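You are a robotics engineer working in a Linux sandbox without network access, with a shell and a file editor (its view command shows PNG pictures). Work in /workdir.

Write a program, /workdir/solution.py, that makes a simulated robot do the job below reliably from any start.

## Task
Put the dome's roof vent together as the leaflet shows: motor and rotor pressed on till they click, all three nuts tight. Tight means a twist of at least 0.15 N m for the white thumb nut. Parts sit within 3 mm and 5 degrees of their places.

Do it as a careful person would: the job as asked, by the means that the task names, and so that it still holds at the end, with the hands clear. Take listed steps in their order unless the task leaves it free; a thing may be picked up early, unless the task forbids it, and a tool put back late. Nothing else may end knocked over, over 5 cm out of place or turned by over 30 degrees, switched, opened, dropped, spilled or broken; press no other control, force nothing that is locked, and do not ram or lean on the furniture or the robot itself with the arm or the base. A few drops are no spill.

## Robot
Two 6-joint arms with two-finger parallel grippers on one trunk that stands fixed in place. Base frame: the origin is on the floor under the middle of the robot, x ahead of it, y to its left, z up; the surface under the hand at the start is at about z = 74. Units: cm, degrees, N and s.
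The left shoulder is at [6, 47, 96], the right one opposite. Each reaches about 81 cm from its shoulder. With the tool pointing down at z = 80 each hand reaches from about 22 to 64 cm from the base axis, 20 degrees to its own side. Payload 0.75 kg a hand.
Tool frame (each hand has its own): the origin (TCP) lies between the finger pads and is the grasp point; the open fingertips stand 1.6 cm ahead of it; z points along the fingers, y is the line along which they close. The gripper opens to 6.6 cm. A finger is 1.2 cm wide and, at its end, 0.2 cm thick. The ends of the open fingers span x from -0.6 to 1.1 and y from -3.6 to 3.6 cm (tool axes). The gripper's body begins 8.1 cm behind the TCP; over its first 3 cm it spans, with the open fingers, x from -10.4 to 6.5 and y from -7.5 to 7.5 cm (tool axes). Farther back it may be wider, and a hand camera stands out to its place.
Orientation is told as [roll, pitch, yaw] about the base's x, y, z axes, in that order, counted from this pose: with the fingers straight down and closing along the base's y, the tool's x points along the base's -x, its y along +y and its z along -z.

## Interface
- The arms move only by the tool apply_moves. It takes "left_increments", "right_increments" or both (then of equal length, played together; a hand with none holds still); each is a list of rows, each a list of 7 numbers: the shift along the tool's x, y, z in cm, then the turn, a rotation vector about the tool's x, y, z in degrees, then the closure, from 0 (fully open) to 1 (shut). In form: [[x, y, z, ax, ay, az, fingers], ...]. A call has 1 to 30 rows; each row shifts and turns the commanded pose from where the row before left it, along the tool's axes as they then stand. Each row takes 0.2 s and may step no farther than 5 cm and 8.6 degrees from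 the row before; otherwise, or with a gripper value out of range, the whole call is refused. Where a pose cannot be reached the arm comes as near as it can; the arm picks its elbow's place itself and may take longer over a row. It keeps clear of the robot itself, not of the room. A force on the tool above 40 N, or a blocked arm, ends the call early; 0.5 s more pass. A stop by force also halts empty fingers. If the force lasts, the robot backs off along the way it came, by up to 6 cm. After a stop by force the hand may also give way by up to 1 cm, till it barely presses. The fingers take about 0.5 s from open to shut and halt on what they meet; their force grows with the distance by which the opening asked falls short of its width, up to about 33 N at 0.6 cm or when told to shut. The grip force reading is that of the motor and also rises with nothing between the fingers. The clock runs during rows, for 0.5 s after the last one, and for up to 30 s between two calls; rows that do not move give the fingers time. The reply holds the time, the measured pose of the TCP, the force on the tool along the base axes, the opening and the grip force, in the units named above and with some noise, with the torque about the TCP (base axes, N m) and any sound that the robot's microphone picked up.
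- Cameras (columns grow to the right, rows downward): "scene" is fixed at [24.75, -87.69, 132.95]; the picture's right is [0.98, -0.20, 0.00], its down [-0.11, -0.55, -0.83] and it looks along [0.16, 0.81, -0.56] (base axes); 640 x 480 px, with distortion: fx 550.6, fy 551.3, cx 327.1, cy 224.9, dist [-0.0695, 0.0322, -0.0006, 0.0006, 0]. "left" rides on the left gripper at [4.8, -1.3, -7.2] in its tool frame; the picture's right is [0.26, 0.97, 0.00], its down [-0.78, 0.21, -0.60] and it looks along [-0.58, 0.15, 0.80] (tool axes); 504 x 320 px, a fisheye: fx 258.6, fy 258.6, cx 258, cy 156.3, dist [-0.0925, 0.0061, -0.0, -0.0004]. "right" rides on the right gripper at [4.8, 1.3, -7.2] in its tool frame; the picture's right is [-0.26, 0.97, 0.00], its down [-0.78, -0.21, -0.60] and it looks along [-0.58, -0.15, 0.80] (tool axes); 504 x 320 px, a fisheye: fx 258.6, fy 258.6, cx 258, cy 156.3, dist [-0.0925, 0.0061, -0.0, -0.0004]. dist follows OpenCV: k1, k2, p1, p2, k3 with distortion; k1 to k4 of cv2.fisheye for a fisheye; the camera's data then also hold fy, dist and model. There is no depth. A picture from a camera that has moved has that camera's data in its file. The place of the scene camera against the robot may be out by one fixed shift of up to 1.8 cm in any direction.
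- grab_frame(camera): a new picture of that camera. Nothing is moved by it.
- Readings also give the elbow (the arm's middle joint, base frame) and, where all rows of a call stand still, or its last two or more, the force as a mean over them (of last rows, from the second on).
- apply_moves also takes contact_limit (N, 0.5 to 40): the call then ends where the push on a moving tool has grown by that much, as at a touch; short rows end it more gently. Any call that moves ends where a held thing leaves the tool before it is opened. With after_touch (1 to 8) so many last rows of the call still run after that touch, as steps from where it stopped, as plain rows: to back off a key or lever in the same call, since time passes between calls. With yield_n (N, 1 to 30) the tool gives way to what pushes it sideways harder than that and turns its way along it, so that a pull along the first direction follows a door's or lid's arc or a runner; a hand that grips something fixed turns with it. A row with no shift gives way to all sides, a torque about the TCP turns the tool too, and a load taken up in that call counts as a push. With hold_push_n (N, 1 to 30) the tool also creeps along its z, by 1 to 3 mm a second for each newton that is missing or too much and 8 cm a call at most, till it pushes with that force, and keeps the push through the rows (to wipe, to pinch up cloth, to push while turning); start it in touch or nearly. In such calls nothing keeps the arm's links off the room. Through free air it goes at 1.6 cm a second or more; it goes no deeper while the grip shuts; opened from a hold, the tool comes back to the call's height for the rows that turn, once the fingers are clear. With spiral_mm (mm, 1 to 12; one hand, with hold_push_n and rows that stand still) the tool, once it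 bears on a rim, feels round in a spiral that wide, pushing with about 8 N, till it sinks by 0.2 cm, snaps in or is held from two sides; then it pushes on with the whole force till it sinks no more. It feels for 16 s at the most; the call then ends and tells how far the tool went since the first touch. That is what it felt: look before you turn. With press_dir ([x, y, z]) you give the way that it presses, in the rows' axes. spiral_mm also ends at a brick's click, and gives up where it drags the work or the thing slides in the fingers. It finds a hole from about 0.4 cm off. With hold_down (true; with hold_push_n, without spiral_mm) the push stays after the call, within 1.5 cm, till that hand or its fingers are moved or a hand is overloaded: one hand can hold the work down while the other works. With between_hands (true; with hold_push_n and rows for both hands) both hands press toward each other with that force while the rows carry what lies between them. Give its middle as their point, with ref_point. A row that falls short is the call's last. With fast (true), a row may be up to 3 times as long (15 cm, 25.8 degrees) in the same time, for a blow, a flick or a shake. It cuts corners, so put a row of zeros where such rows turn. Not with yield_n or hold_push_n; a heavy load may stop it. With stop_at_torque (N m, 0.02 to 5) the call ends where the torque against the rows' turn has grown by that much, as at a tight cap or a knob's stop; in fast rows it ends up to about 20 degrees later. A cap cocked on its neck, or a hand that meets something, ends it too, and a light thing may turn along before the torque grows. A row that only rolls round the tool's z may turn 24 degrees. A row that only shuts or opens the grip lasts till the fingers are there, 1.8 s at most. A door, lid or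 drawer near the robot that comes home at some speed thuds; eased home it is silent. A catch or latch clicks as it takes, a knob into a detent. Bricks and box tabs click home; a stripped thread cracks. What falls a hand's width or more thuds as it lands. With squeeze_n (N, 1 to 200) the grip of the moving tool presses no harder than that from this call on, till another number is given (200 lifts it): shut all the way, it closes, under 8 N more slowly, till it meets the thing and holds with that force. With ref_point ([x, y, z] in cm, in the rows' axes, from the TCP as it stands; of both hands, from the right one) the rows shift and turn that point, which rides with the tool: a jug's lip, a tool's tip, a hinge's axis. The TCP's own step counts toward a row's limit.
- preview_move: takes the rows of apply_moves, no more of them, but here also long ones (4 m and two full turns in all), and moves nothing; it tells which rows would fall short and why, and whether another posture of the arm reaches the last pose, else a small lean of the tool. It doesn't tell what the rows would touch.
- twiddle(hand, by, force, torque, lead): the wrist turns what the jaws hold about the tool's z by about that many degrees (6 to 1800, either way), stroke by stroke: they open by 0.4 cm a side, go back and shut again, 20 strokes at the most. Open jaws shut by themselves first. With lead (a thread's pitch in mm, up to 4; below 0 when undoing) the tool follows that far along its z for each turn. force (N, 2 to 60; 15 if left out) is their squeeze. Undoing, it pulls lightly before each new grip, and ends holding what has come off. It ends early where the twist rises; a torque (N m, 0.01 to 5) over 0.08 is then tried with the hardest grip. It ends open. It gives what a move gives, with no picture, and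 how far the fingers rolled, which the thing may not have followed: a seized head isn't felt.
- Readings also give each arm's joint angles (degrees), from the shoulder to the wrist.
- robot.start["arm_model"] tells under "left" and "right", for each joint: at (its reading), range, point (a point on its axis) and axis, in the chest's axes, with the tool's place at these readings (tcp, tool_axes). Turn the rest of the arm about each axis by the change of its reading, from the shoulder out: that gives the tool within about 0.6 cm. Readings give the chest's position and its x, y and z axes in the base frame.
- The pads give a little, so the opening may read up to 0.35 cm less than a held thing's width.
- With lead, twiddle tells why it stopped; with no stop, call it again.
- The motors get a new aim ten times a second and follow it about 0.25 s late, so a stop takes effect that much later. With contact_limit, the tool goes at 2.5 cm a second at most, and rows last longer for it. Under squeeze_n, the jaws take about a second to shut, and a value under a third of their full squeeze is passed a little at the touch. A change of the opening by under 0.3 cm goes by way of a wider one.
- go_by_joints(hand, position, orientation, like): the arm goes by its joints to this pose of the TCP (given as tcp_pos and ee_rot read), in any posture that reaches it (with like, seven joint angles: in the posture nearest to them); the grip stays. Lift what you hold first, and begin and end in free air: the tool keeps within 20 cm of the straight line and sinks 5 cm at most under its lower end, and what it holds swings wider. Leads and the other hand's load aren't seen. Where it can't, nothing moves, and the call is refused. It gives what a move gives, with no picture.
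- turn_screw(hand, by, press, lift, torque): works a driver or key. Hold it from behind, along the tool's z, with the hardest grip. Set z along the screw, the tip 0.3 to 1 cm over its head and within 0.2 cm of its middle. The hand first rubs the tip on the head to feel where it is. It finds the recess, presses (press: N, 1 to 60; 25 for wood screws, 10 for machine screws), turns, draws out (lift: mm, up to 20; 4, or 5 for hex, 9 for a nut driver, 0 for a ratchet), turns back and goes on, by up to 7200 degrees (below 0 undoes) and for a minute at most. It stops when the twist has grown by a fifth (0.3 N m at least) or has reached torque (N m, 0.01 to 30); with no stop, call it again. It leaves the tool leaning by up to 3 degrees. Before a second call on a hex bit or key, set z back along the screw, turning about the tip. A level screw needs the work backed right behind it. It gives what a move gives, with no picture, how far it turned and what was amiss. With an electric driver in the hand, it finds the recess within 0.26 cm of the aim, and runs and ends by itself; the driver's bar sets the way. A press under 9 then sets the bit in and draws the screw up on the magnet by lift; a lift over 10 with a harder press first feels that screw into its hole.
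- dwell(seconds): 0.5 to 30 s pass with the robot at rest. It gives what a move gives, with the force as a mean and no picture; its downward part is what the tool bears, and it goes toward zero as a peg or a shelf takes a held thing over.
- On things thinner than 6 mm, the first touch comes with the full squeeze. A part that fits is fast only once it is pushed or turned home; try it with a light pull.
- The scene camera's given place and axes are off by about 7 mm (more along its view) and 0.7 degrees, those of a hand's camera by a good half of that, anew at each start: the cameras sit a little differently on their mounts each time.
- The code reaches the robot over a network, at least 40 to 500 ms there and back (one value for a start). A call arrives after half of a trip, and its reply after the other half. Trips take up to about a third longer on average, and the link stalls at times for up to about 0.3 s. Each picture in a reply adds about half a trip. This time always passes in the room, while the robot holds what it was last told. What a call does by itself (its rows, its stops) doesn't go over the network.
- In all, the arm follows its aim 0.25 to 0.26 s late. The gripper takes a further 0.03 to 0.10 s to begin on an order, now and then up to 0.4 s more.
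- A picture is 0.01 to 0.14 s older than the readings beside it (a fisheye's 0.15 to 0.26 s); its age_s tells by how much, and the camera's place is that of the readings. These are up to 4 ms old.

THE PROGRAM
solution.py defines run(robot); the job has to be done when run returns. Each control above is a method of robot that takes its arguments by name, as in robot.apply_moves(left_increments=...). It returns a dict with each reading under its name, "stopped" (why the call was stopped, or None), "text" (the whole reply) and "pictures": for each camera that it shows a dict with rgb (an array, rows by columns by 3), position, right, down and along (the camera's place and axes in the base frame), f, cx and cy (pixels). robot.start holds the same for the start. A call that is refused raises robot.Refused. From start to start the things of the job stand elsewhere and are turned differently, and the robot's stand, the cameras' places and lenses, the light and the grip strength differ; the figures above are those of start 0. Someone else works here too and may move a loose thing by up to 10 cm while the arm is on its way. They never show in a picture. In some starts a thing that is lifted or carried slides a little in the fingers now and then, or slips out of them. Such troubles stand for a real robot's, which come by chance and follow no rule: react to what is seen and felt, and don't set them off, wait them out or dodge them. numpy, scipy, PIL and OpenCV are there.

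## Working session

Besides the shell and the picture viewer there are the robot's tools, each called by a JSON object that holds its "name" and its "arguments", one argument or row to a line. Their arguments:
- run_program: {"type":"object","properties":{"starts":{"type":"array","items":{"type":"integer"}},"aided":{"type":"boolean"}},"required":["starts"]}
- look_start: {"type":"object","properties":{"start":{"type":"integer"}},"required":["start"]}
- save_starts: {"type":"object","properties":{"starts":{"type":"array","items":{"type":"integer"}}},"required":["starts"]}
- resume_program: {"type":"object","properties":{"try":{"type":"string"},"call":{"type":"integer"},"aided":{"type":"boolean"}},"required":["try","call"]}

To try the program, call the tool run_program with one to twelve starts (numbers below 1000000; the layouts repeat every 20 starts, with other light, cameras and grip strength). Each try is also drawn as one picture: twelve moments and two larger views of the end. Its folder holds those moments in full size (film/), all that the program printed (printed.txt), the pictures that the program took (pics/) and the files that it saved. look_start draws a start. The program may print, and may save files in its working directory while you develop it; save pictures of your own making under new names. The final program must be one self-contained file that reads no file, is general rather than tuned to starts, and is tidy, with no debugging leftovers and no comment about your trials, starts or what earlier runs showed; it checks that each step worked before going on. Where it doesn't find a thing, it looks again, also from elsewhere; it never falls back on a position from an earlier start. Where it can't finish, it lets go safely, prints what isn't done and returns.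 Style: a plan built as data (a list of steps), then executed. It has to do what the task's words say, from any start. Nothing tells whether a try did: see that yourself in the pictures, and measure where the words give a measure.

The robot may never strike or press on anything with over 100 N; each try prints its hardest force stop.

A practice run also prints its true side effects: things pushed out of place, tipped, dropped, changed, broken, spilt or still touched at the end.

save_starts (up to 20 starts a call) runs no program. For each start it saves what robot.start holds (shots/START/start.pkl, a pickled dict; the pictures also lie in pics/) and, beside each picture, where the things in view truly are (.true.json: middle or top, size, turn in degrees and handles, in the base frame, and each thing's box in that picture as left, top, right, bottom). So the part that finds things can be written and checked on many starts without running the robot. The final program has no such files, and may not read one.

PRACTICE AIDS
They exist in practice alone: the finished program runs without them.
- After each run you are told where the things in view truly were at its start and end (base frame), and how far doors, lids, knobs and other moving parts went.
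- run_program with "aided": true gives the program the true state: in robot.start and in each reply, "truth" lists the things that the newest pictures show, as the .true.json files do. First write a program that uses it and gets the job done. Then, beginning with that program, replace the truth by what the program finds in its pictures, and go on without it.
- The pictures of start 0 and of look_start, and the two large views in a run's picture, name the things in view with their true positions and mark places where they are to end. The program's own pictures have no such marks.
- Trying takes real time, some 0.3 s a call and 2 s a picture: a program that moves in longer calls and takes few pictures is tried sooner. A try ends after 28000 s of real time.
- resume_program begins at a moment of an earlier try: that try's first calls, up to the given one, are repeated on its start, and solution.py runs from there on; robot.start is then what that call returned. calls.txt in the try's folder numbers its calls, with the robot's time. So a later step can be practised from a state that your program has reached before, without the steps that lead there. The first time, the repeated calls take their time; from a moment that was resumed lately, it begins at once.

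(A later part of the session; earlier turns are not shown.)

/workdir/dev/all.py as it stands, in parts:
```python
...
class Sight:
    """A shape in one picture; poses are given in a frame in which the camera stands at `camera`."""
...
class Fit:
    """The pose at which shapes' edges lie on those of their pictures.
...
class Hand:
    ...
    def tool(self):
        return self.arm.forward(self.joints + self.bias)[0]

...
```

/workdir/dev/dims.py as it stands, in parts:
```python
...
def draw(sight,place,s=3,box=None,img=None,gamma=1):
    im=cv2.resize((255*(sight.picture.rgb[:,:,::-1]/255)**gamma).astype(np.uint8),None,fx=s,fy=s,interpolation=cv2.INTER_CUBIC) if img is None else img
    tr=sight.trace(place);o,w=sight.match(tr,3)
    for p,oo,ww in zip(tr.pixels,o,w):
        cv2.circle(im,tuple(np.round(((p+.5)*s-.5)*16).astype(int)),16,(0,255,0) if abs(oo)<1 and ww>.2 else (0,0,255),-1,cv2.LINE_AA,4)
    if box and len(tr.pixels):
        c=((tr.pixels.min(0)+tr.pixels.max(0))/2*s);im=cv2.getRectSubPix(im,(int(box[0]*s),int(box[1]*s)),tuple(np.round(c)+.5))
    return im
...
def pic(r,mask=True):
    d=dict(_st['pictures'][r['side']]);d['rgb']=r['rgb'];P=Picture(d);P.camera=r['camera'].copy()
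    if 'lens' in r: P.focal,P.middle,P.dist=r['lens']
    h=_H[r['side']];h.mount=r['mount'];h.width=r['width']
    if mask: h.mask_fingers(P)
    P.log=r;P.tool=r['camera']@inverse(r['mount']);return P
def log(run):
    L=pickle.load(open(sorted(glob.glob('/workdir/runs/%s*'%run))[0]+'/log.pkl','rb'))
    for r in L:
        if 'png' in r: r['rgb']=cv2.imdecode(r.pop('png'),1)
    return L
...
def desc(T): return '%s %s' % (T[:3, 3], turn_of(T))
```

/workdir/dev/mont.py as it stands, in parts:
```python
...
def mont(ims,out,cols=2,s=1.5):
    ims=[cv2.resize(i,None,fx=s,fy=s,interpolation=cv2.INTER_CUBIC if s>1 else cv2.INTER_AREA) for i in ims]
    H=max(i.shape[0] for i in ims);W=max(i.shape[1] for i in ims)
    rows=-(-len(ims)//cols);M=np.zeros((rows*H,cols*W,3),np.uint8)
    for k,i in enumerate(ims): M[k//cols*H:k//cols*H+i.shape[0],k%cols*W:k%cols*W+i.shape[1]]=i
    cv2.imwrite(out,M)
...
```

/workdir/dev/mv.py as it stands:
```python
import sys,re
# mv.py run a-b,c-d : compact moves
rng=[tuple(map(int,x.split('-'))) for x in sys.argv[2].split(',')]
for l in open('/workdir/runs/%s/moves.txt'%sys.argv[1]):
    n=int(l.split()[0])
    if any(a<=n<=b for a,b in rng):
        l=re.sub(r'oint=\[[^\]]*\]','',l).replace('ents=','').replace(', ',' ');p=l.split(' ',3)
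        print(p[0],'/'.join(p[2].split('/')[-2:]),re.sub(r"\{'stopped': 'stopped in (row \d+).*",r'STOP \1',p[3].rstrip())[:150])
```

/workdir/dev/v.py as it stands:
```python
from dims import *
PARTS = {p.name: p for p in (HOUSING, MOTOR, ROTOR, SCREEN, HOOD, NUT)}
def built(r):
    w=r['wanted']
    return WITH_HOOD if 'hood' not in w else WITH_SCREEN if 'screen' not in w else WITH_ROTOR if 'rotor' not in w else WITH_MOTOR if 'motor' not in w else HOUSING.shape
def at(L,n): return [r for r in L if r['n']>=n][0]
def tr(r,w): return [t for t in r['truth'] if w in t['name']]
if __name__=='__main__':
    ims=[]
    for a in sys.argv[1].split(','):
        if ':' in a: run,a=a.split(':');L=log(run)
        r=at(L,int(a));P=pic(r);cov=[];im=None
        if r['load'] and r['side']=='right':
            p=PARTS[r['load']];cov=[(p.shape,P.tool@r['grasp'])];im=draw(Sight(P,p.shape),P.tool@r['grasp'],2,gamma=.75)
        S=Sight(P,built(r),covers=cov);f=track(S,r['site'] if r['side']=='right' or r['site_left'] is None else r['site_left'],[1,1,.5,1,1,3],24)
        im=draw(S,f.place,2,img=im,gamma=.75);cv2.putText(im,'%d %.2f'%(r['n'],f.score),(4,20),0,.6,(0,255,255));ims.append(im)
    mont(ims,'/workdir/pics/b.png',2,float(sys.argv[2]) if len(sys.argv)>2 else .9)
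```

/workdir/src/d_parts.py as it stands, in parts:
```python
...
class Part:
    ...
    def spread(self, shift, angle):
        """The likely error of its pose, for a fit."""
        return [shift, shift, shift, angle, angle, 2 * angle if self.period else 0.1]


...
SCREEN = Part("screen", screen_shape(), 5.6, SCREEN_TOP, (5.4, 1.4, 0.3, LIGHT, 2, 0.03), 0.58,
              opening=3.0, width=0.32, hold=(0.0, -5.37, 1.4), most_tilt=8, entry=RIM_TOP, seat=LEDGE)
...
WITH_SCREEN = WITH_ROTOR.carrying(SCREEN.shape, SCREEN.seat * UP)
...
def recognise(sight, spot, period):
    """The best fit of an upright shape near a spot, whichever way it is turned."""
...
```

```bash
cd /workdir; python3 - <<'EOF'
import pickle
s=pickle.load(open('/workdir/shots/0/start.pkl','rb'));m=s['arm_model']['left']
for k in ('range','at','point','axis'): print(k,m[k])
EOF
for s in 100 105; do n=$(grep -m1 "out of reach" runs/038_start$s/moves.txt | cut -d' ' -f1); python3 dev/mv.py 038_start$s $((n-2))-$((n+5)); done; grep -h "passed its limit" runs/038_start100/out.txt | head -1 | cut -c1-330; grep -h -m1 "out of reach" runs/038_start100/out.txt | cut -c1-400;  grep -h "blocked\|leant" runs/038_start105/out.txt | head -1| cut -c1-400; grep -h "hold_down" runs/037_start58/moves.txt | head -6 | sed 's/, / /g' | cut -c1-150
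```

```text
range [[-175.0, 175.0], [-104.0, 70.0], [0.0, 0.0], [2.0, 178.0], [-175.0, 175.0], [-105.0, 126.0], [-175.0, 175.0]]
at [57.0, 41.13, 0.0, 47.25, 0.09, 92.55, 56.89]
point [[6.0, 47.0, -4.8], [6.0, 47.0, 0.0], [6.0, 47.0, 0.0], [19.19, 26.69, 18.68], [30.08, 9.92, 19.25], [35.53, 1.54, 19.53], [35.42, 1.67, 9.06]]
axis [[0.0, 0.0, -1.0], [0.8386, 0.5447, 0.0], [0.0, 0.0, 0.0], [0.8386, 0.5447, 0.0], [-0.5445, 0.8383, -0.0283], [0.8387, 0.5446, -0.0016], [0.0102, -0.0127, 0.9999]]
216 travel/move l 9 [54.95 -13.58 87.99] [-1.9 -67.5 -48.9] F [-11.8 13.9 3.2] T [0.18 0.13 0.03] w 0.0 22.6
217 settle/move l 3 [55.02 -14.0 88.98] [-1.8 -70.0 -49.4] F [-21.9 25.3 7.3] T [-0.13 -0.14 0.03] w 0.0 23.0 {'left hand out of reach approached as far as the arm ca
218 bear/move r 1 [44.6 -19.36 82.54] [2.4 -0.5 -157.1] F [0.0 0.9 -1.1] T [-0.1 0.23 -0.02] w 2.38 29.0
219 let_go/grip r 1 [44.62 -19.35 82.55] [2.4 -0.5 -157.1] F [0.4 1.4 -0.1] T [-0.06 0.17 0.0] w 3.74 0.1
220 let_go/move r 5 [44.67 -19.36 87.92] [2.4 0.0 -157.4] F [-0.2 -0.8 -3.9] T [0.1 -0.17 -0.05] w 3.74 0.1
221 recover/roll r 8  [44.68 -19.18 88.22] [-2.4 0.5 38.6] F [-0.2 -0.7 -2.0] T [0.0 0.01 0.06] w 3.74 0.0
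222 travel/move l 21 [27.64 26.89 95.52] [-0.8 -1.9 -45.0] F [3.2 -3.7 -0.5] T [-0.11 -0.21 -0.02] w 0.0 22.4
256 travel/move l 16 [45.18 -4.03 85.29] [1.6 -26.3 -70.9] F [-6.3 8.2 1.7] T [0.08 0.07 -0.01] w 6.59 0.0
258 travel/move l 9 [52.74 -12.91 87.58] [7.1 -52.4 -64.3] F [-20.7 30.6 -2.5] T [-0.46 -0.91 -0.6] w 0.0 25.6 {'left hand out of reach approached as far as the arm c
259 bear/move r 1 [46.19 -19.07 83.98] [0.4 3.6 -158.5] F [-4.3 -4.9 2.8] T [0.96 0.07 0.11] w 2.23 33.1
260 let_go/grip r 1 [46.22 -19.06 84.02] [0.4 3.6 -158.5] F [-2.6 -3.3 4.5] T [0.91 -0.01 0.12] w 3.63 0.2
261 let_go/move r 5 [46.27 -19.12 89.09] [0.6 4.0 -158.5] F [-0.7 0.0 -4.6] T [0.07 -0.14 0.06] w 3.63 0.1
262 recover/roll r 8  [45.03 -17.49 89.39] [-2.3 -2.7 57.8] F [1.3 0.7 1.1] T [-0.19 0.11 0.03] w 3.63 0.0 STOP row 8
   ! 281 337.4 apply_moves {'stopped': 'stopped in row 7 (left hand): the force on the tool passed its limit at 40 N (the readings are from after the stop); the commanded pose is now the measured one'}
   ! 217 235.7 apply_moves {'left hand out of reach, approached as far as the arm can': 'row 3 (row 3: joint 2 at its end (1 is at the shoulder); short by 0.8 cm and 0.0 degrees)'}
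   ! 262 371.3 apply_moves {'stopped': 'stopped in row 8 (right hand): the arm was blocked; the commanded pose is now the measured one'}
275 284.1 hold_down/travel/move l ents=9 [48.43 -7.52 87.39] [-0.1 -64.8 -91.5] F [-8.1 7.5 2.7] T [0.05 -0.12 0.08] w 0.0 21.3 
276 285.3 hold_down/settle/move l ents=3 [48.65 -7.43 83.67] [0.1 -64.6 -91.2] F [-9.7 7.5 3.5] T [0.0 0.06 -0.15] w 0.0 21.4 
277 287.1 tighten/hold_down/move l ents=6 [48.98 -7.13 82.16] [-0.5 -62.2 -90.1] F [-8.3 7.5 6.2] T [-0.1 0.12 -0.13] w 0.0 21.3 
278 288.4 tighten/hold_down/move l ents=4 [49.09 -6.96 82.15] [-1.1 -61.1 -89.3] F [2.5 -2.4 9.5] T [-0.21 0.06 0.04] w 0.0 21.9 
279 290.0 tighten/hold_down/move l ents=5 [49.09 -6.93 82.17] [-0.3 -59.9 -90.1] F [-1.2 0.8 14.5] T [-0.23 -0.01 0.18] w 0.0 21.0 
427 480.9 hold_down/travel/move l ents=8 [46.76 -7.16 87.09] [-0.3 -64.7 -86.0] F [-4.9 4.5 1.8] T [0.03 -0.1 0.13] w 0.0 21.6 
```

```bash
cd /workdir && cat > dev/c.sh <<'EOF'
#!/bin/bash
# c.sh run from to [width] [exclude]
sed -n "/$2/,/$3/p" /workdir/runs/$1/out.txt | grep -Ev "${5:-notice|^CHECK|let_go}" | sed -E 's/( r?[0-9]\.[0-9]{2}(\/[0-9]+)?){14,}/ MANY/; s/, / /g; s/  */ /g; s/\[ /[/g; s/ lag .*//; s/; the commanded.*//' | cut -c1-${4:-170}
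EOF
chmod +x dev/c.sh; dev/c.sh 038_start111 "== start the third" Traceback; grep -ho "roll r ents=[0-9]* oint=\[[^]]*\]" runs/03[678]*/moves.txt | awk -F'[=\\[\\]]' '{split($2,a," "); split($4,p," "); r=sqrt(p[1]^2+p[2]^2); if(a[1]==15||a[1]==8) printf "%.2f\n", r}' | sort -n | tail -4 | tr '\n' ' '; echo; dev/c.sh 038_start101 "== set the hood" "Not done" 200 | head -24
```

```text
== start the third nut
 518 overlook True MANY TRUE [51.6 -14.5 77.8] y39 t0 b[0.1 -0.2 -1.2 -0.3]
> 518 656.0 take left nut [32.88 9.57 74.01] y-0.0 t[-0. 0.]
 528 take True r0.92 r0.92 r0.63 r0.61 r0.71 r0.59 0.88/78 0.79/78 0.83/55 TRUE [32.7 9.7 74.9] y-98 t0 | [51.6 -14.5 77.8] y39 t0 
> 528 669.3 put_down left
> 536 678.9 take right nut [29.63 2.63 73.79] y-7.9 t[-0. -0.]
 563 take True r0.91 r0.92 r0.60 r0.60 r0.61 0.87/77 0.85/77 0.85/77 0.90/53 G [-0.55 0.04 1.77] [1.5 -0. ] TRUE [29.5 2.6 74.9] y-86 t0 | [51.6 -14.5 77.8] y39 t0 
Traceback (most recent call last):
0.49 0.50 0.62 0.65 
== set the hood on the studs
> 178 172.3 take right hood [51.87 3.47 73.91] y-4.8 t[-0. -0.]
 190 take True r0.86 0.90/204 0.89/171 0.89/151 G [1.02 0.04 2.27] [-31.7 -2.2] TRUE [50.5 5.9 75.0] y-90 t0 | [48.0 -14.2 77.8] y-90 t0 
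> 191 186.8 stand_by
> 192 190.3 insert [0. 0. 0.] 62.30 0.60
 194 gauge RAISED 0.84/152 0.35/270 0.39/179 0.59/183 G [1.01 0.03 2.29] [-31.3 -2.1] TRUE [47.8 -14.2 84.0] y-90 t2 | [48.0 -14.2 77.8] y-90 t0 
set the hood on the studs: the hood and the housing were not both seen from the side
> 194 190.3 recover
> 199 199.5 put_down right
 ! 200 202.2 apply_moves {'right hand out of reach approached as far as the arm can': "row 10 (row 10: the arm can't take that pose from this posture; short by 1.4 cm and 1.0 degrees)"}
set the hood on the studs: the right hand was stopped (right hand out of reach approached as far as the arm can)
> 200 202.2 recover
 205 overlook True 0.72/369 TRUE [48.0 -14.2 77.8] y-90 t0 b[-0.1 -0.1 -1.1 -0.4]
> 205 207.8 stand_by
 207 sits 0.28/270 0.46/322 0.43/190 TRUE [32.4 -20.9 75.0] y-93 t0 | [48.0 -14.2 77.8] y-90 t0 
> 210 217.9 take right hood [32.78 -21.17 73.93] y-8.3 t[0. 0.]
 224 take True r0.85 r0.85 0.89/206 0.90/192 0.90/162 G [0.76 -0.03 2.72] [1.2 0.3] TRUE [32.4 -20.8 75.0] y-93 t0 | [48.0 -14.2 77.8] y-90 t0 
> 225 233.8 stand_by
> 226 237.5 insert [0. 0. 0.] 62.17 0.60
 228 gauge RAISED 0.88/162 0.27/258 0.36/333 0.29/315 G [0.76 -0.03 2.73] [1.1 0.2] TRUE [48.1 -14.5 83.7] y-91 t2 | [48.0 -14.2 77.8] y-90 t0 
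set the hood on the studs: the hood and the housing were not both seen from the side
> 228 237.5 recover
> 233 246.7 put_down right
 243 overlook True 0.74/370 TRUE [48.0 -14.2 77.8] y-90 t0 b[-0.1 -0. -1. -0.5]
```

```bash
cd /workdir && dev/c.sh 038_start115 "== set the screen" "no screen" 190; dev/c.sh 038_start110 "== press the rotor" "no rotor" 190
```

```text
== set the screen on its ledge
> 79 101.3 take right screen [53.42 -33.55 73.77] y-0.0 t[0. 0.]
 91 take True r0.57 r0.59 0.70/80 0.63/85 0.61/83 0.76/68 G [0.23 5.86 3.36] [-0.7 -4.1] TRUE [52.5 -35.0 75.4] y-92 t0 | [48.2 -14.2 77.8] y-90 t0 
> 92 117.5 insert [0. 0. 0.] 33.62 0.60
 93 gauge [0.11 0.31 9.26] y133.9 t[-0.3 -0. ] 0.47/68 0.79/161 G [0.22 5.84 3.36] [-0.4 -4.4] TRUE [48.3 -14.8 85.5] y-75 t5 | [48.2 -14.2 77.8] y-90 t0 
 95 gauge [-0.09 0.02 5.57] y133.7 t[0.6 -0.2] 0.61/66 0.75/88 G [0.26 5.85 3.4 ] [-0.1 -4.8] TRUE [48.2 -14.5 81.8] y-75 t4 | [48.2 -14.2 77.8] y-90 t0 
 98 gauge [-0.07 -0.01 4.59] y133.9 t[-0.2 -0.2] 0.68/68 0.77/75 G [0.23 5.85 3.4 ] [-0.3 -4.6] TRUE [48.1 -14.6 80.9] y-74 t5 | [48.2 -14.2 77.8] y-90 t0 
 100 gauge [0.05 -0.1 4.14] y133.8 t[1. -6.3] 0.75/40 0.62/70 G [0.25 6.03 2.88] [3.5 0.1] TRUE [48.2 -14.7 79.9] y-74 t3 | [48.2 -14.2 77.8] y-90 t0 
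 102 gauge [0.18 -0.23 4.32] y133.9 t[0.7 -2.8] 0.81/66 0.84/67 G [0.57 6.41 3.47] [5.8 1.2] TRUE [48.6 -15.0 80.6] y-74 t5 | [48.2 -14.2 77.8] y-90 t0 
 105 gauge [0.07 -0.1 4.67] y133.7 t[-0.5 -0.2] 0.81/64 0.85/76 G [0.66 6.37 3.46] [5.9 1.2] TRUE [48.9 -15.0 80.9] y-73 t7 | [48.2 -14.2 77.8] y-90 t0 
 107 gauge [0.08 -0.13 4.62] y132.8 t[0.2 -0.8] 0.78/63 0.85/76 G [0.71 6.38 3.48] [6.5 1.1] TRUE [49.0 -15.0 80.9] y-73 t7 | [48.3 -14.2 77.8] y-90 t0 
 111 gauge [0.04 -0.23 3.55] y132.5 t[3.8 0. ] 0.93/29 0.80/68 G [0.65 6.47 3.53] [9.6 -0.9] TRUE [49.2 -15.0 80.0] y-72 t7 | [48.5 -14.2 77.8] y-89 t0 
 117 sits 0.74/170 TRUE [49.2 -15.3 79.1] y-72 t14 | [48.5 -14.2 77.8] y-89 t0 
set the screen on its ledge: the screen was not seen in its seat
> 117 141.7 recover
 122 overlook True 0.66/295 TRUE [48.5 -14.2 77.8] y-89 t0 b[-0. -0.2 2. -1.4]
 124 sits 0.67/183 TRUE [49.2 -15.3 79.1] y-72 t14 | [48.5 -14.2 77.8] y-89 t0 
set the screen on its ledge: no screen was found
== press the rotor onto the shaft till it clicks
> 36 56.6 take right rotor [34.07 -29.86 74.03] y-43.8 t[-0. -0.]
 45 take True r0.89 r0.89 0.85/107 0.82/101 0.87/78 G [0.48 -0. 2.87] [-0.1 -0.1] TRUE [35.2 -30.3 75.0] y-114 t0 | [47.7 -12.8 77.8] y-88 t0 
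press the rotor onto the shaft till it clicks: the rotor left the fingers
> 46 72.7 recover
 ! 47 73.8 apply_moves {'stopped': 'stopped in row 1 (right hand): the held thing left the tool
press the rotor onto the shaft till it clicks: the right hand was stopped (stopped in row 1 (right hand): the held thing left the tool
> 47 73.8 recover
 52 overlook True 0.72/377 TRUE [47.7 -12.8 77.8] y-88 t0 b[0. -0.1 2.4 -0.3]
 54 sits 0.85/295 TRUE [49.2 -13.4 78.4] y-127 t42 | [47.7 -12.8 77.8] y-88 t0 
press the rotor onto the shaft till it clicks: no rotor was found
```

```bash
cd /workdir && python3 dev/mv.py 038_start111 538-563 | awk 'NR%3==0' | cut -c1-110; head -1 runs/038_start101/out.txt; head -1 runs/038_start115/out.txt; cd dev; cat > t23.py <<'EOF'
from v import *
ims=[]
L=log('038_start101')
for r in [r for r in L if r['side']=='left'][:1]:
    P=pic(r);ims.append(draw(Sight(P,WITH_SCREEN),r['site_left'],2,gamma=.75))
L=log('038_start115')
rs=[r for r in L if 79<r['n']<=93]
print([r['n'] for r in rs])
for r in (rs[0],rs[1],rs[-2]):
    P=pic(r);S=Sight(P,SCREEN.shape)
    f=recognise(S,np.array([53.3,-33.8,74]),0) if not r['load'] else Fit([S],P.tool@r['grasp'],SCREEN.spread(.15,1))
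    print(f.score,desc(f.place));ims.append(draw(S,f.place,2,gamma=.75))
mont(ims,'/workdir/pics/b.png',2,.75)
EOF
python3 t23.py
```

```text
541 settle/move r 1 [28.95 2.09 78.03] [0.5 1.2 64.4] F [-5.0 -10.5 0.7] T [0.01 -0.09 -0.01] w 4.47 0.0
544 settle/move r 1 [29.31 2.09 78.2] [1.0 1.3 64.2] F [-1.0 -1.3 1.4] T [-0.02 -0.04 0.0] w 4.47 0.0
548 settle/move r 2 [29.1 2.39 76.36] [1.1 0.8 64.3] F [0.7 0.0 2.5] T [-0.25 0.0 0.07] w 4.47 0.1
551 settle/move r 1 [29.29 2.04 76.09] [1.1 1.4 64.0] F [-4.9 -10.3 1.7] T [0.1 -0.06 0.0] w 4.47 0.0
555 settle/move r 1 [29.27 2.1 76.11] [1.1 1.4 64.1] F [-1.3 -3.1 1.0] T [-0.16 0.05 0.08] w 4.47 0.1
558 settle/move r 1 [29.33 2.05 76.05] [1.1 1.4 64.0] F [-1.2 -3.3 2.0] T [-0.16 0.02 0.04] w 4.47 0.2
562 take/grip r 1 [29.3 2.03 75.99] [1.1 1.4 64.0] F [-1.4 0.4 1.1] T [-0.15 0.03 0.03] w 2.21 21.7
[(True, array([ 4.13,  1.8 , -6.98])), (True, array([ 4.66, -0.93, -7.62]))]
[(True, array([ 4.47,  1.48, -7.37])), (True, array([ 4.18, -1.16, -7.09]))]
[81, 84, 87, 89, 91, 93]
0.6750450663092693 [ 53.01  -34.693  74.051] [0.228 0.796 0.001]
0.7283581431856269 [ 52.61  -34.486  73.828] [-0.54  -0.129 -0.   ]
0.5677034315792312 [ 52.88  -34.461  73.823] [0.763 0.168 0.051]
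```

View /workdir/pics/b.png

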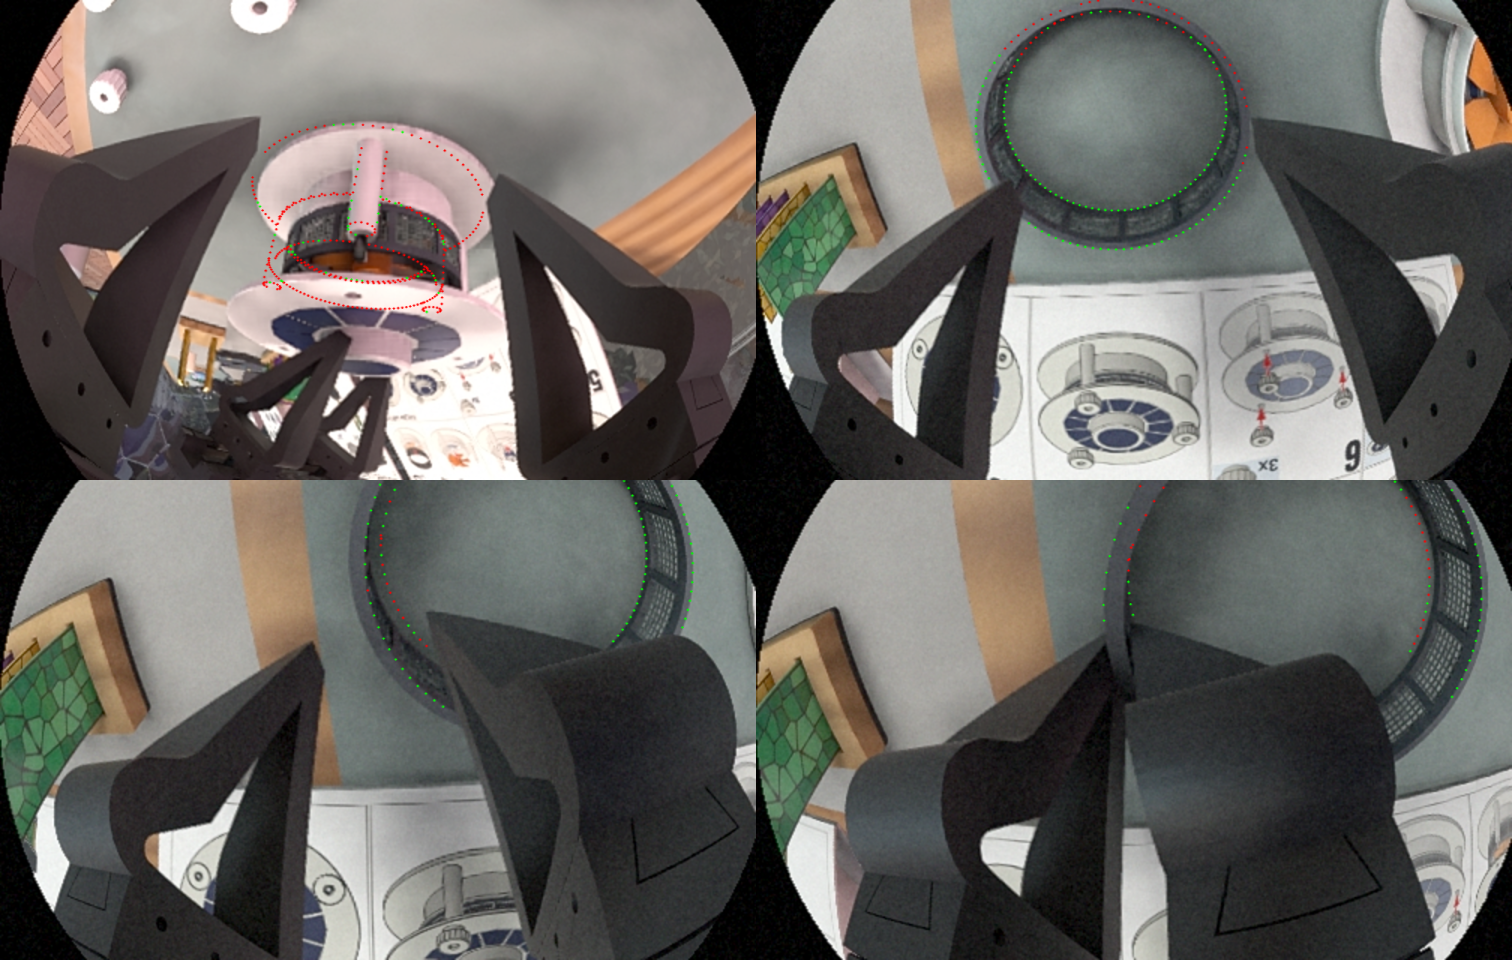

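```bash
cd /workdir && wc -l src/*.py dev/*.py && cat src/a_geometry.py src/b_picture.py src/c_fit.py
```

```text
   101 src/a_geometry.py
    56 src/b_picture.py
   198 src/c_fit.py
   202 src/d_parts.py
   269 src/e_hand.py
   678 src/f_job.py
  1504 dev/all.py
    44 dev/base0.py
     4 dev/build.py
     7 dev/common.py
    14 dev/data.py
    52 dev/dims.py
     5 dev/ed.py
    97 dev/g1.py
    10 dev/mont.py
     8 dev/mv.py
    18 dev/n.py
     1 dev/opt.py
     9 dev/show.py
   121 dev/spy.py
    21 dev/t1.py
    29 dev/t10.py
    34 dev/t11.py
    16 dev/t12.py
    15 dev/t13.py
    10 dev/t14.py
     8 dev/t15.py
    13 dev/t16.py
    29 dev/t17.py
    21 dev/t18.py
    17 dev/t19.py
    32 dev/t2.py
     5 dev/t20.py
    19 dev/t21.py
    26 dev/t22.py
    13 dev/t23.py
    65 dev/t3.py
    44 dev/t4.py
    67 dev/t5.py
    31 dev/t6.py
    10 dev/t7.py
     9 dev/t8.py
     9 dev/t9.py
    17 dev/v.py
    50 dev/x1.py
    17 dev/x10.py
    29 dev/x11.py
    15 dev/x12.py
    20 dev/x13.py
     7 dev/x14.py
    20 dev/x2.py
    17 dev/x20.py
    15 dev/x3.py
    15 dev/x4.py
    22 dev/x5.py
    16 dev/x6.py
    27 dev/x7.py
    25 dev/x8.py
    49 dev/x9.py
    75 dev/xlib.py
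  4377 total
from dataclasses import dataclass, replace

import cv2
import numpy as np
from scipy.spatial.transform import Rotation

UP = np.array([0.0, 0.0, 1.0])
FINGERS_DOWN = np.diag([-1.0, 1.0, -1.0])


# ---------------------------------------------------------------- geometry

def turn(vector):
    """Rotation matrix of a rotation vector in degrees."""
    return Rotation.from_rotvec(np.radians(np.asarray(vector, float))).as_matrix()


def turn_of(matrix):
    """Rotation vector, in degrees, of a rotation matrix."""
    return Rotation.from_matrix(matrix[:3, :3]).as_rotvec(degrees=True)


def pose(position=(0, 0, 0), rotation=None):
    result = np.eye(4)
    result[:3, 3] = position
    if rotation is not None:
        result[:3, :3] = rotation
    return result


def inverse(frame):
    return pose(-frame[:3, :3].T @ frame[:3, 3], frame[:3, :3].T)


def apply(frame, points):
    return np.asarray(points, float) @ frame[:3, :3].T + frame[:3, 3]


def norm(vectors):
    return np.linalg.norm(vectors, axis=-1)


def unit(vectors):
    return vectors / np.maximum(norm(vectors), 1e-9)[..., None]


def wrap(angle, period=360.0):
    return (angle + period / 2) % period - period / 2


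def bearing(vector):
    return float(np.degrees(np.arctan2(vector[1], vector[0])))


def heading(angle):
    return np.array([np.cos(np.radians(angle)), np.sin(np.radians(angle)), 0.0])


def swing(source, target):
    """The shortest rotation that takes one unit vector to another."""
    axis = np.cross(source, target)
    return turn(unit(axis) * np.degrees(np.arctan2(norm(axis), source @ target)))


def lean_of(frame):
    """Angle between a frame's z axis and the z axis it is given in."""
    return float(np.degrees(np.arccos(np.clip(frame[2, 2], -1, 1))))


def apart(frame, other):
    """Distance between two frames as seen from above."""
    return float(norm(frame[:2, 3] - other[:2, 3]))


def gap(target, frame):
    """Shift (cm) and turn (degrees) from a frame to a target, along the base's axes."""
    return np.concatenate([target[:3, 3] - frame[:3, 3], turn_of(target[:3, :3] @ frame[:3, :3].T)])


def shifted(frame, shift, spin=(0, 0, 0)):
    """The frame moved along, and turned about, the base's axes."""
    return pose(frame[:3, 3] + shift, turn(spin) @ frame[:3, :3])


def between(frame, target, step, angle):
    """Poses on the straight way to a target, at most step cm and angle degrees apart."""
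    way = gap(target, frame)
    count = int(max(norm(way[:3]) / step, norm(way[3:]) / angle)) + 1
    return [shifted(frame, *np.split(way * index / count, 2)) for index in range(1, count + 1)]


def upright(frame):
    """The frame turned by the least angle that makes its z axis point up."""
    return pose(frame[:3, 3], swing(frame[:3, 2], UP) @ frame[:3, :3])


def hand_axes(yaw, tilt=0.0):
    """Tool axes with the fingers down, raised by tilt towards the direction yaw."""
    return turn([0, 0, yaw]) @ turn([0, -tilt, 0]) @ FINGERS_DOWN


# ---------------------------------------------------------------- pictures

class Picture:
    """One picture with its lens, its camera's pose and a mask of usable pixels."""

    def __init__(self, data):
        self.rgb = np.asarray(data["rgb"]).astype(np.float32)
        self.smooth, self.blurred = (cv2.GaussianBlur(self.rgb, (0, 0), width) for width in (0.6, 1.2))
        self.focal = np.array([data["f"], data.get("fy", data["f"])], float)
        self.middle = np.array([data["cx"], data["cy"]], float)
        self.dist = np.array(data.get("dist", np.zeros(5)), float)
        self.fisheye = data.get("model") == "fisheye"
        axes = np.column_stack([data["right"], data["down"], data["along"]])
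        self.camera = pose(data["position"], Rotation.from_matrix(axes).as_matrix())
        rows, columns = np.indices(self.rgb.shape[:2])
        self.usable = np.ones(rows.shape, np.uint8)
        if self.fisheye:
            self.usable[np.hypot(columns - self.middle[0], rows - self.middle[1]) > 0.985 * self.focal[0]] = 0

    def project(self, points):
        """Pixels of points given in the camera's frame."""
        flat, depth, k = points[..., :2], points[..., 2], self.dist
        if self.fisheye:
            radius = np.maximum(norm(flat), 1e-9)
            angle = np.minimum(np.arctan2(radius, depth), 1.6)
            a2 = angle ** 2
            bent = flat * (angle * (1 + a2 * (k[0] + a2 * (k[1] + a2 * (k[2] + a2 * k[3])))) / radius)[..., None]
        else:
            flat = flat / np.maximum(depth, 1e-3)[..., None]
            x, y = flat[..., 0], flat[..., 1]
            r2 = x * x + y * y
            gain = 1 + r2 * (k[0] + r2 * (k[1] + r2 * k[4]))
            bent = np.stack([x * gain + 2 * k[2] * x * y + k[3] * (r2 + 2 * x * x),
                             y * gain + 2 * k[3] * x * y + k[2] * (r2 + 2 * y * y)], -1)
        return bent * self.focal + self.middle

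    def ray(self, pixel):
        """Unit vector, in the camera's frame, through a pixel."""
        matrix = np.array([[self.focal[0], 0, self.middle[0]], [0, self.focal[1], self.middle[1]], [0, 0, 1]])
        undistort = cv2.fisheye.undistortPoints if self.fisheye else cv2.undistortPoints
        flat = undistort(np.array(pixel, float).reshape(1, 1, 2), matrix, self.dist)
        return unit(np.append(flat.ravel(), 1.0))

    def shows(self, pixels):
        return sample(self.usable, pixels, cv2.INTER_NEAREST, cv2.BORDER_CONSTANT) > 0


def sample(image, pixels, mode=cv2.INTER_LINEAR, border=cv2.BORDER_REPLICATE):
    """Values of an image at an array of pixels."""
    flat = pixels.reshape(-1, 2).astype(np.float32)
    padded = np.zeros((len(flat) // 1024 + 1, 1024, 2), np.float32)
    padded.reshape(-1, 2)[:len(flat)] = flat
    values = cv2.remap(image, padded, None, mode, borderMode=border)
    return values.reshape((-1,) + image.shape[2:])[:len(flat)].reshape(pixels.shape[:-1] + image.shape[2:])


# ---------------------------------------------------------------- outlines and their fit to pictures

class Shape:
    """The edges of a part made of upright round pieces, and the solids that hide them.

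    An edge's shade is +1 where it is lighter on its left (inside, for a ring), -1 where
    it is darker there and 0 where that depends on the light.
    """

    def __init__(self):
        self.edges, self.solids = [], []

    def ring(self, radius, z, shade=0, side=0, at=(0, 0), count=48, name=""):
        """A level circle; side +1 keeps the half that faces the camera, -1 the other."""
        angles = (np.arange(count) + 0.5) * 2 * np.pi / count
        outward = np.column_stack([np.cos(angles), np.sin(angles), np.zeros(count)])
        points = outward * radius + [at[0], at[1], z]
        tangents = np.cross(UP, outward)

        def trace(eye):
            facing = np.sum(outward * (eye - points), 1)
            return points, tangents, facing * side >= 0
        self.edges.append((trace, shade, name))
        return self

    def wall(self, radius, low, high, shade=0, at=(0, 0), count=5, name=""):
        """The two upright borders of a cylinder."""
        heights = np.tile(np.linspace(low, high, count), 2)
        hands = np.repeat([1.0, -1.0], count)

        def trace(eye):
            towards = eye[:2] - at[:2]
            angles = np.arctan2(towards[1], towards[0]) + hands * np.arccos(radius / max(norm(towards), radius))
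            points = np.column_stack([at[0] + radius * np.cos(angles), at[1] + radius * np.sin(angles), heights])
            return points, hands[:, None] * UP, np.full(2 * count, norm(towards) > radius + 0.15 * (eye[2] - high))
        self.edges.append((trace, shade, name))
        return self

    def line(self, start, end, shade=0, count=5, name=""):
        start, end = np.array(start, float), np.array(end, float)
        points = start + ((np.arange(count) + 0.5) / count)[:, None] * (end - start)
        tangents = np.tile(unit(end - start), (count, 1))
        self.edges.append((lambda eye: (points, tangents, np.ones(count, bool)), shade, name))
        return self

    def solid(self, inner, outer, low, high, at=(0, 0)):
        self.solids.append((np.array(at[:2], float), inner, outer, low, high))
        return self

    def carrying(self, other, at):
        """A new shape: this one with another standing at a point of it."""
        def placed(trace):
            def moved(eye):
                points, tangents, shown = trace(eye - at)
                return points + at, tangents, shown
            return moved
        both = Shape()
        both.edges = self.edges + [(placed(trace), shade, name) for trace, shade, name in other.edges]
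        both.solids = self.solids + [(middle + at[:2], inner, outer, low + at[2], high + at[2])
                                     for middle, inner, outer, low, high in other.solids]
        return both

    def hides(self, points, eye, margin=-0.04):
        """Which points lie behind the solids, these grown by margin."""
        hidden = np.zeros(len(points), bool)
        way = eye - points
        rise = np.where(np.abs(way[:, 2]) < 1e-6, 1e-6, way[:, 2])
        for at, inner, outer, low, high in self.solids:
            ends = np.sort([(low - margin - points[:, 2]) / rise, (high + margin - points[:, 2]) / rise], 0).clip(0, 1)
            offset = points[:, :2] - at
            closest = (-np.sum(offset * way[:, :2], 1) / np.maximum(np.sum(way[:, :2] ** 2, 1), 1e-9)).clip(*ends)
            least, first, last = (norm(offset + way[:, :2] * part[:, None]) for part in (closest, *ends))
            hidden |= (ends[1] > ends[0]) & (least < outer + margin) & (np.maximum(first, last) > inner - margin)
        return hidden

    def outline(self, eye):
        """Points, tangents, shades, names and visibility of the edges as seen from eye."""
        traces = [trace(eye) for trace, _, _ in self.edges]
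        points, tangents, shown = (np.concatenate(column) for column in zip(*traces))
        sizes = [len(trace[0]) for trace in traces]
        shades = np.repeat([edge[1] for edge in self.edges], sizes)
        names = np.repeat([edge[2] for edge in self.edges], sizes)
        return points, tangents, shades, names, shown & ~self.hides(points, eye)


class Sight:
    """A shape in one picture; poses are given in a frame in which the camera stands at `camera`."""

    def __init__(self, picture, shape, camera=None, covers=()):
        self.picture, self.shape, self.covers = picture, shape, covers
        self.camera = picture.camera if camera is None else camera

    def trace(self, place):
        """The visible edge points of the shape standing at place."""
        to_camera = inverse(self.camera) @ place
        eye = inverse(to_camera)[:3, 3]
        points, tangents, shades, names, shown = self.shape.outline(eye)
        for shape, other in self.covers:
            across = inverse(other) @ place
            shown &= ~shape.hides(apply(across, points), apply(across, eye), 0.12)
        pixels = self.picture.project(apply(to_camera, points))
        along = unit(self.picture.project(apply(to_camera, points + 0.01 * tangents)) - pixels)
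        keep = np.flatnonzero(shown & self.picture.shows(pixels))
        left = np.column_stack([along[:, 1], -along[:, 0]])
        return Trace(to_camera, keep, points[keep], pixels[keep], left[keep], shades[keep], names[keep])

    def match(self, trace, reach):
        """For each traced point, the offset in pixels of the likeliest edge within reach, and its weight."""
        steps = np.arange(-reach - 1, reach + 1.01, 0.5)
        spots = trace.pixels[:, None] + steps[:, None] * trace.left[:, None]
        along = trace.left[:, None, ::-1] * [1, -1]
        values = sum(sample(self.picture.smooth, spots + shift * along) for shift in (-1.0, 0.0, 1.0)) / 3
        slope = values[:, 2:] - values[:, :-2]
        size = edge_size(slope, trace.shades[:, None]) * self.picture.shows(spots[:, 1:-1])
        before, here, after = size[:, :-2], size[:, 1:-1], size[:, 2:]
        contrast = here / (values[:, 2:-2].mean(2) + 25) * ((here >= before) & (here > after))
        best = np.argmax(np.sqrt(contrast) * np.exp(-0.5 * (steps[2:-2] / (0.7 * reach)) ** 2), 1)
        rows = np.arange(len(best))
        a, b, c = before[rows, best], here[rows, best], after[rows, best]
        offsets = steps[2:-2][best] + np.clip(0.25 * (c - a) / np.maximum(2 * b - a - c, 1e-6), -0.25, 0.25)
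        return offsets, np.clip((contrast[rows, best] - 0.015) / 0.06, 0, 1)


class Trace:
    def __init__(self, to_camera, index, points, pixels, left, shades, names):
        self.to_camera, self.index, self.points, self.pixels = to_camera, index, points, pixels
        self.left, self.shades, self.names = left, shades, names


def edge_size(slope, shades):
    """Size of a colour slope, or zero where it runs against the expected shade."""
    return np.sqrt(np.mean(slope ** 2, -1)) * (slope.mean(-1) * shades >= 0)


class Fit:
    """The pose at which shapes' edges lie on those of their pictures.

    spread holds the pose's likely error around `expected` (cm along and degrees about its own
    axes). score is the share of the visible edge points that were found.
    """

    def __init__(self, sights, start, spread, reaches=(6, 4, 3, 2, 2), expected=None):
        self.place = start
        expected = start if expected is None else expected
        stiffness = 1 / np.asarray(spread, float) ** 2
        for reach in reaches:
            slopes, offsets, weights, _ = self.measure(sights, reach)
            drift = inverse(expected) @ self.place
            drift = np.concatenate([drift[:3, 3], turn_of(drift)])
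            step = np.zeros(6)
            for width in np.array([0.8, 0.5, 0.35, 0.3]) * reach:
                trust = weights / (1 + ((offsets - slopes @ step) / width) ** 2) ** 2
                normal = slopes.T @ (slopes * trust[:, None]) + np.diag(stiffness)
                step = np.linalg.solve(normal, slopes.T @ (trust * offsets) - stiffness * drift)
            self.place = self.place @ pose(step[:3], turn(step[3:]))
        _, offsets, weights, self.names = self.measure(sights, 3)
        self.found = np.minimum(2 * weights, 1) * np.exp(-0.5 * (offsets / 0.9) ** 2)
        self.count = len(offsets)
        self.score = float(self.found.sum() / max(self.count, 15))
        self.error = np.sqrt(np.diag(np.linalg.inv(normal)))

    def measure(self, sights, reach):
        columns = []
        for sight in sights:
            trace = sight.trace(self.place)
            moves = [np.broadcast_to(axis, trace.points.shape) for axis in np.eye(3)]
            moves += [np.radians(np.cross(axis, trace.points)) for axis in np.eye(3)]
            moved = sight.picture.project(apply(trace.to_camera, trace.points + 0.01 * np.array(moves)))
            slopes = np.sum((moved - trace.pixels) * trace.left, 2).T / 0.01
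            columns.append((slopes, *sight.match(trace, reach), trace.names))
        return [np.concatenate(column) for column in zip(*columns)]

    def share(self, name):
        """Share of the visible points of the named edges that were found."""
        chosen = self.names == name
        return float(self.found[chosen].sum() / max(chosen.sum(), 3))


def sweep(sight, place, reach):
    """Slides the outline over the picture by up to reach pixels; gives the best score and pose."""
    trace = sight.trace(place)
    if len(trace.points) < 8:
        return 0.0, place
    thin = slice(None, None, len(trace.points) // 160 + 1)
    steps = np.arange(-reach, reach + 0.1, 2.0)
    shifts = np.stack(np.meshgrid(steps, steps), -1).reshape(-1, 2)
    spots = trace.pixels[thin] + shifts[:, None]
    ahead, behind = (sample(sight.picture.blurred, spots + way * trace.left[thin]) for way in (1.5, -1.5))
    contrast = edge_size(ahead - behind, trace.shades[thin]) / ((ahead + behind).mean(2) / 2 + 25)
    shown = sight.picture.shows(spots)
    scores = np.sum(np.minimum(contrast / 0.2, 1) * shown, 1) / np.maximum(shown.sum(1), 0.8 * shown.shape[1])
    best = np.argmax(scores)
    middle = trace.pixels.mean(0)
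    slide = swing(sight.picture.ray(middle), sight.picture.ray(middle + shifts[best]))
    centre = apply(trace.to_camera, trace.points.mean(0))
    return float(scores[best]), pose(sight.camera[:3, :3] @ (slide @ centre - centre)) @ place
```

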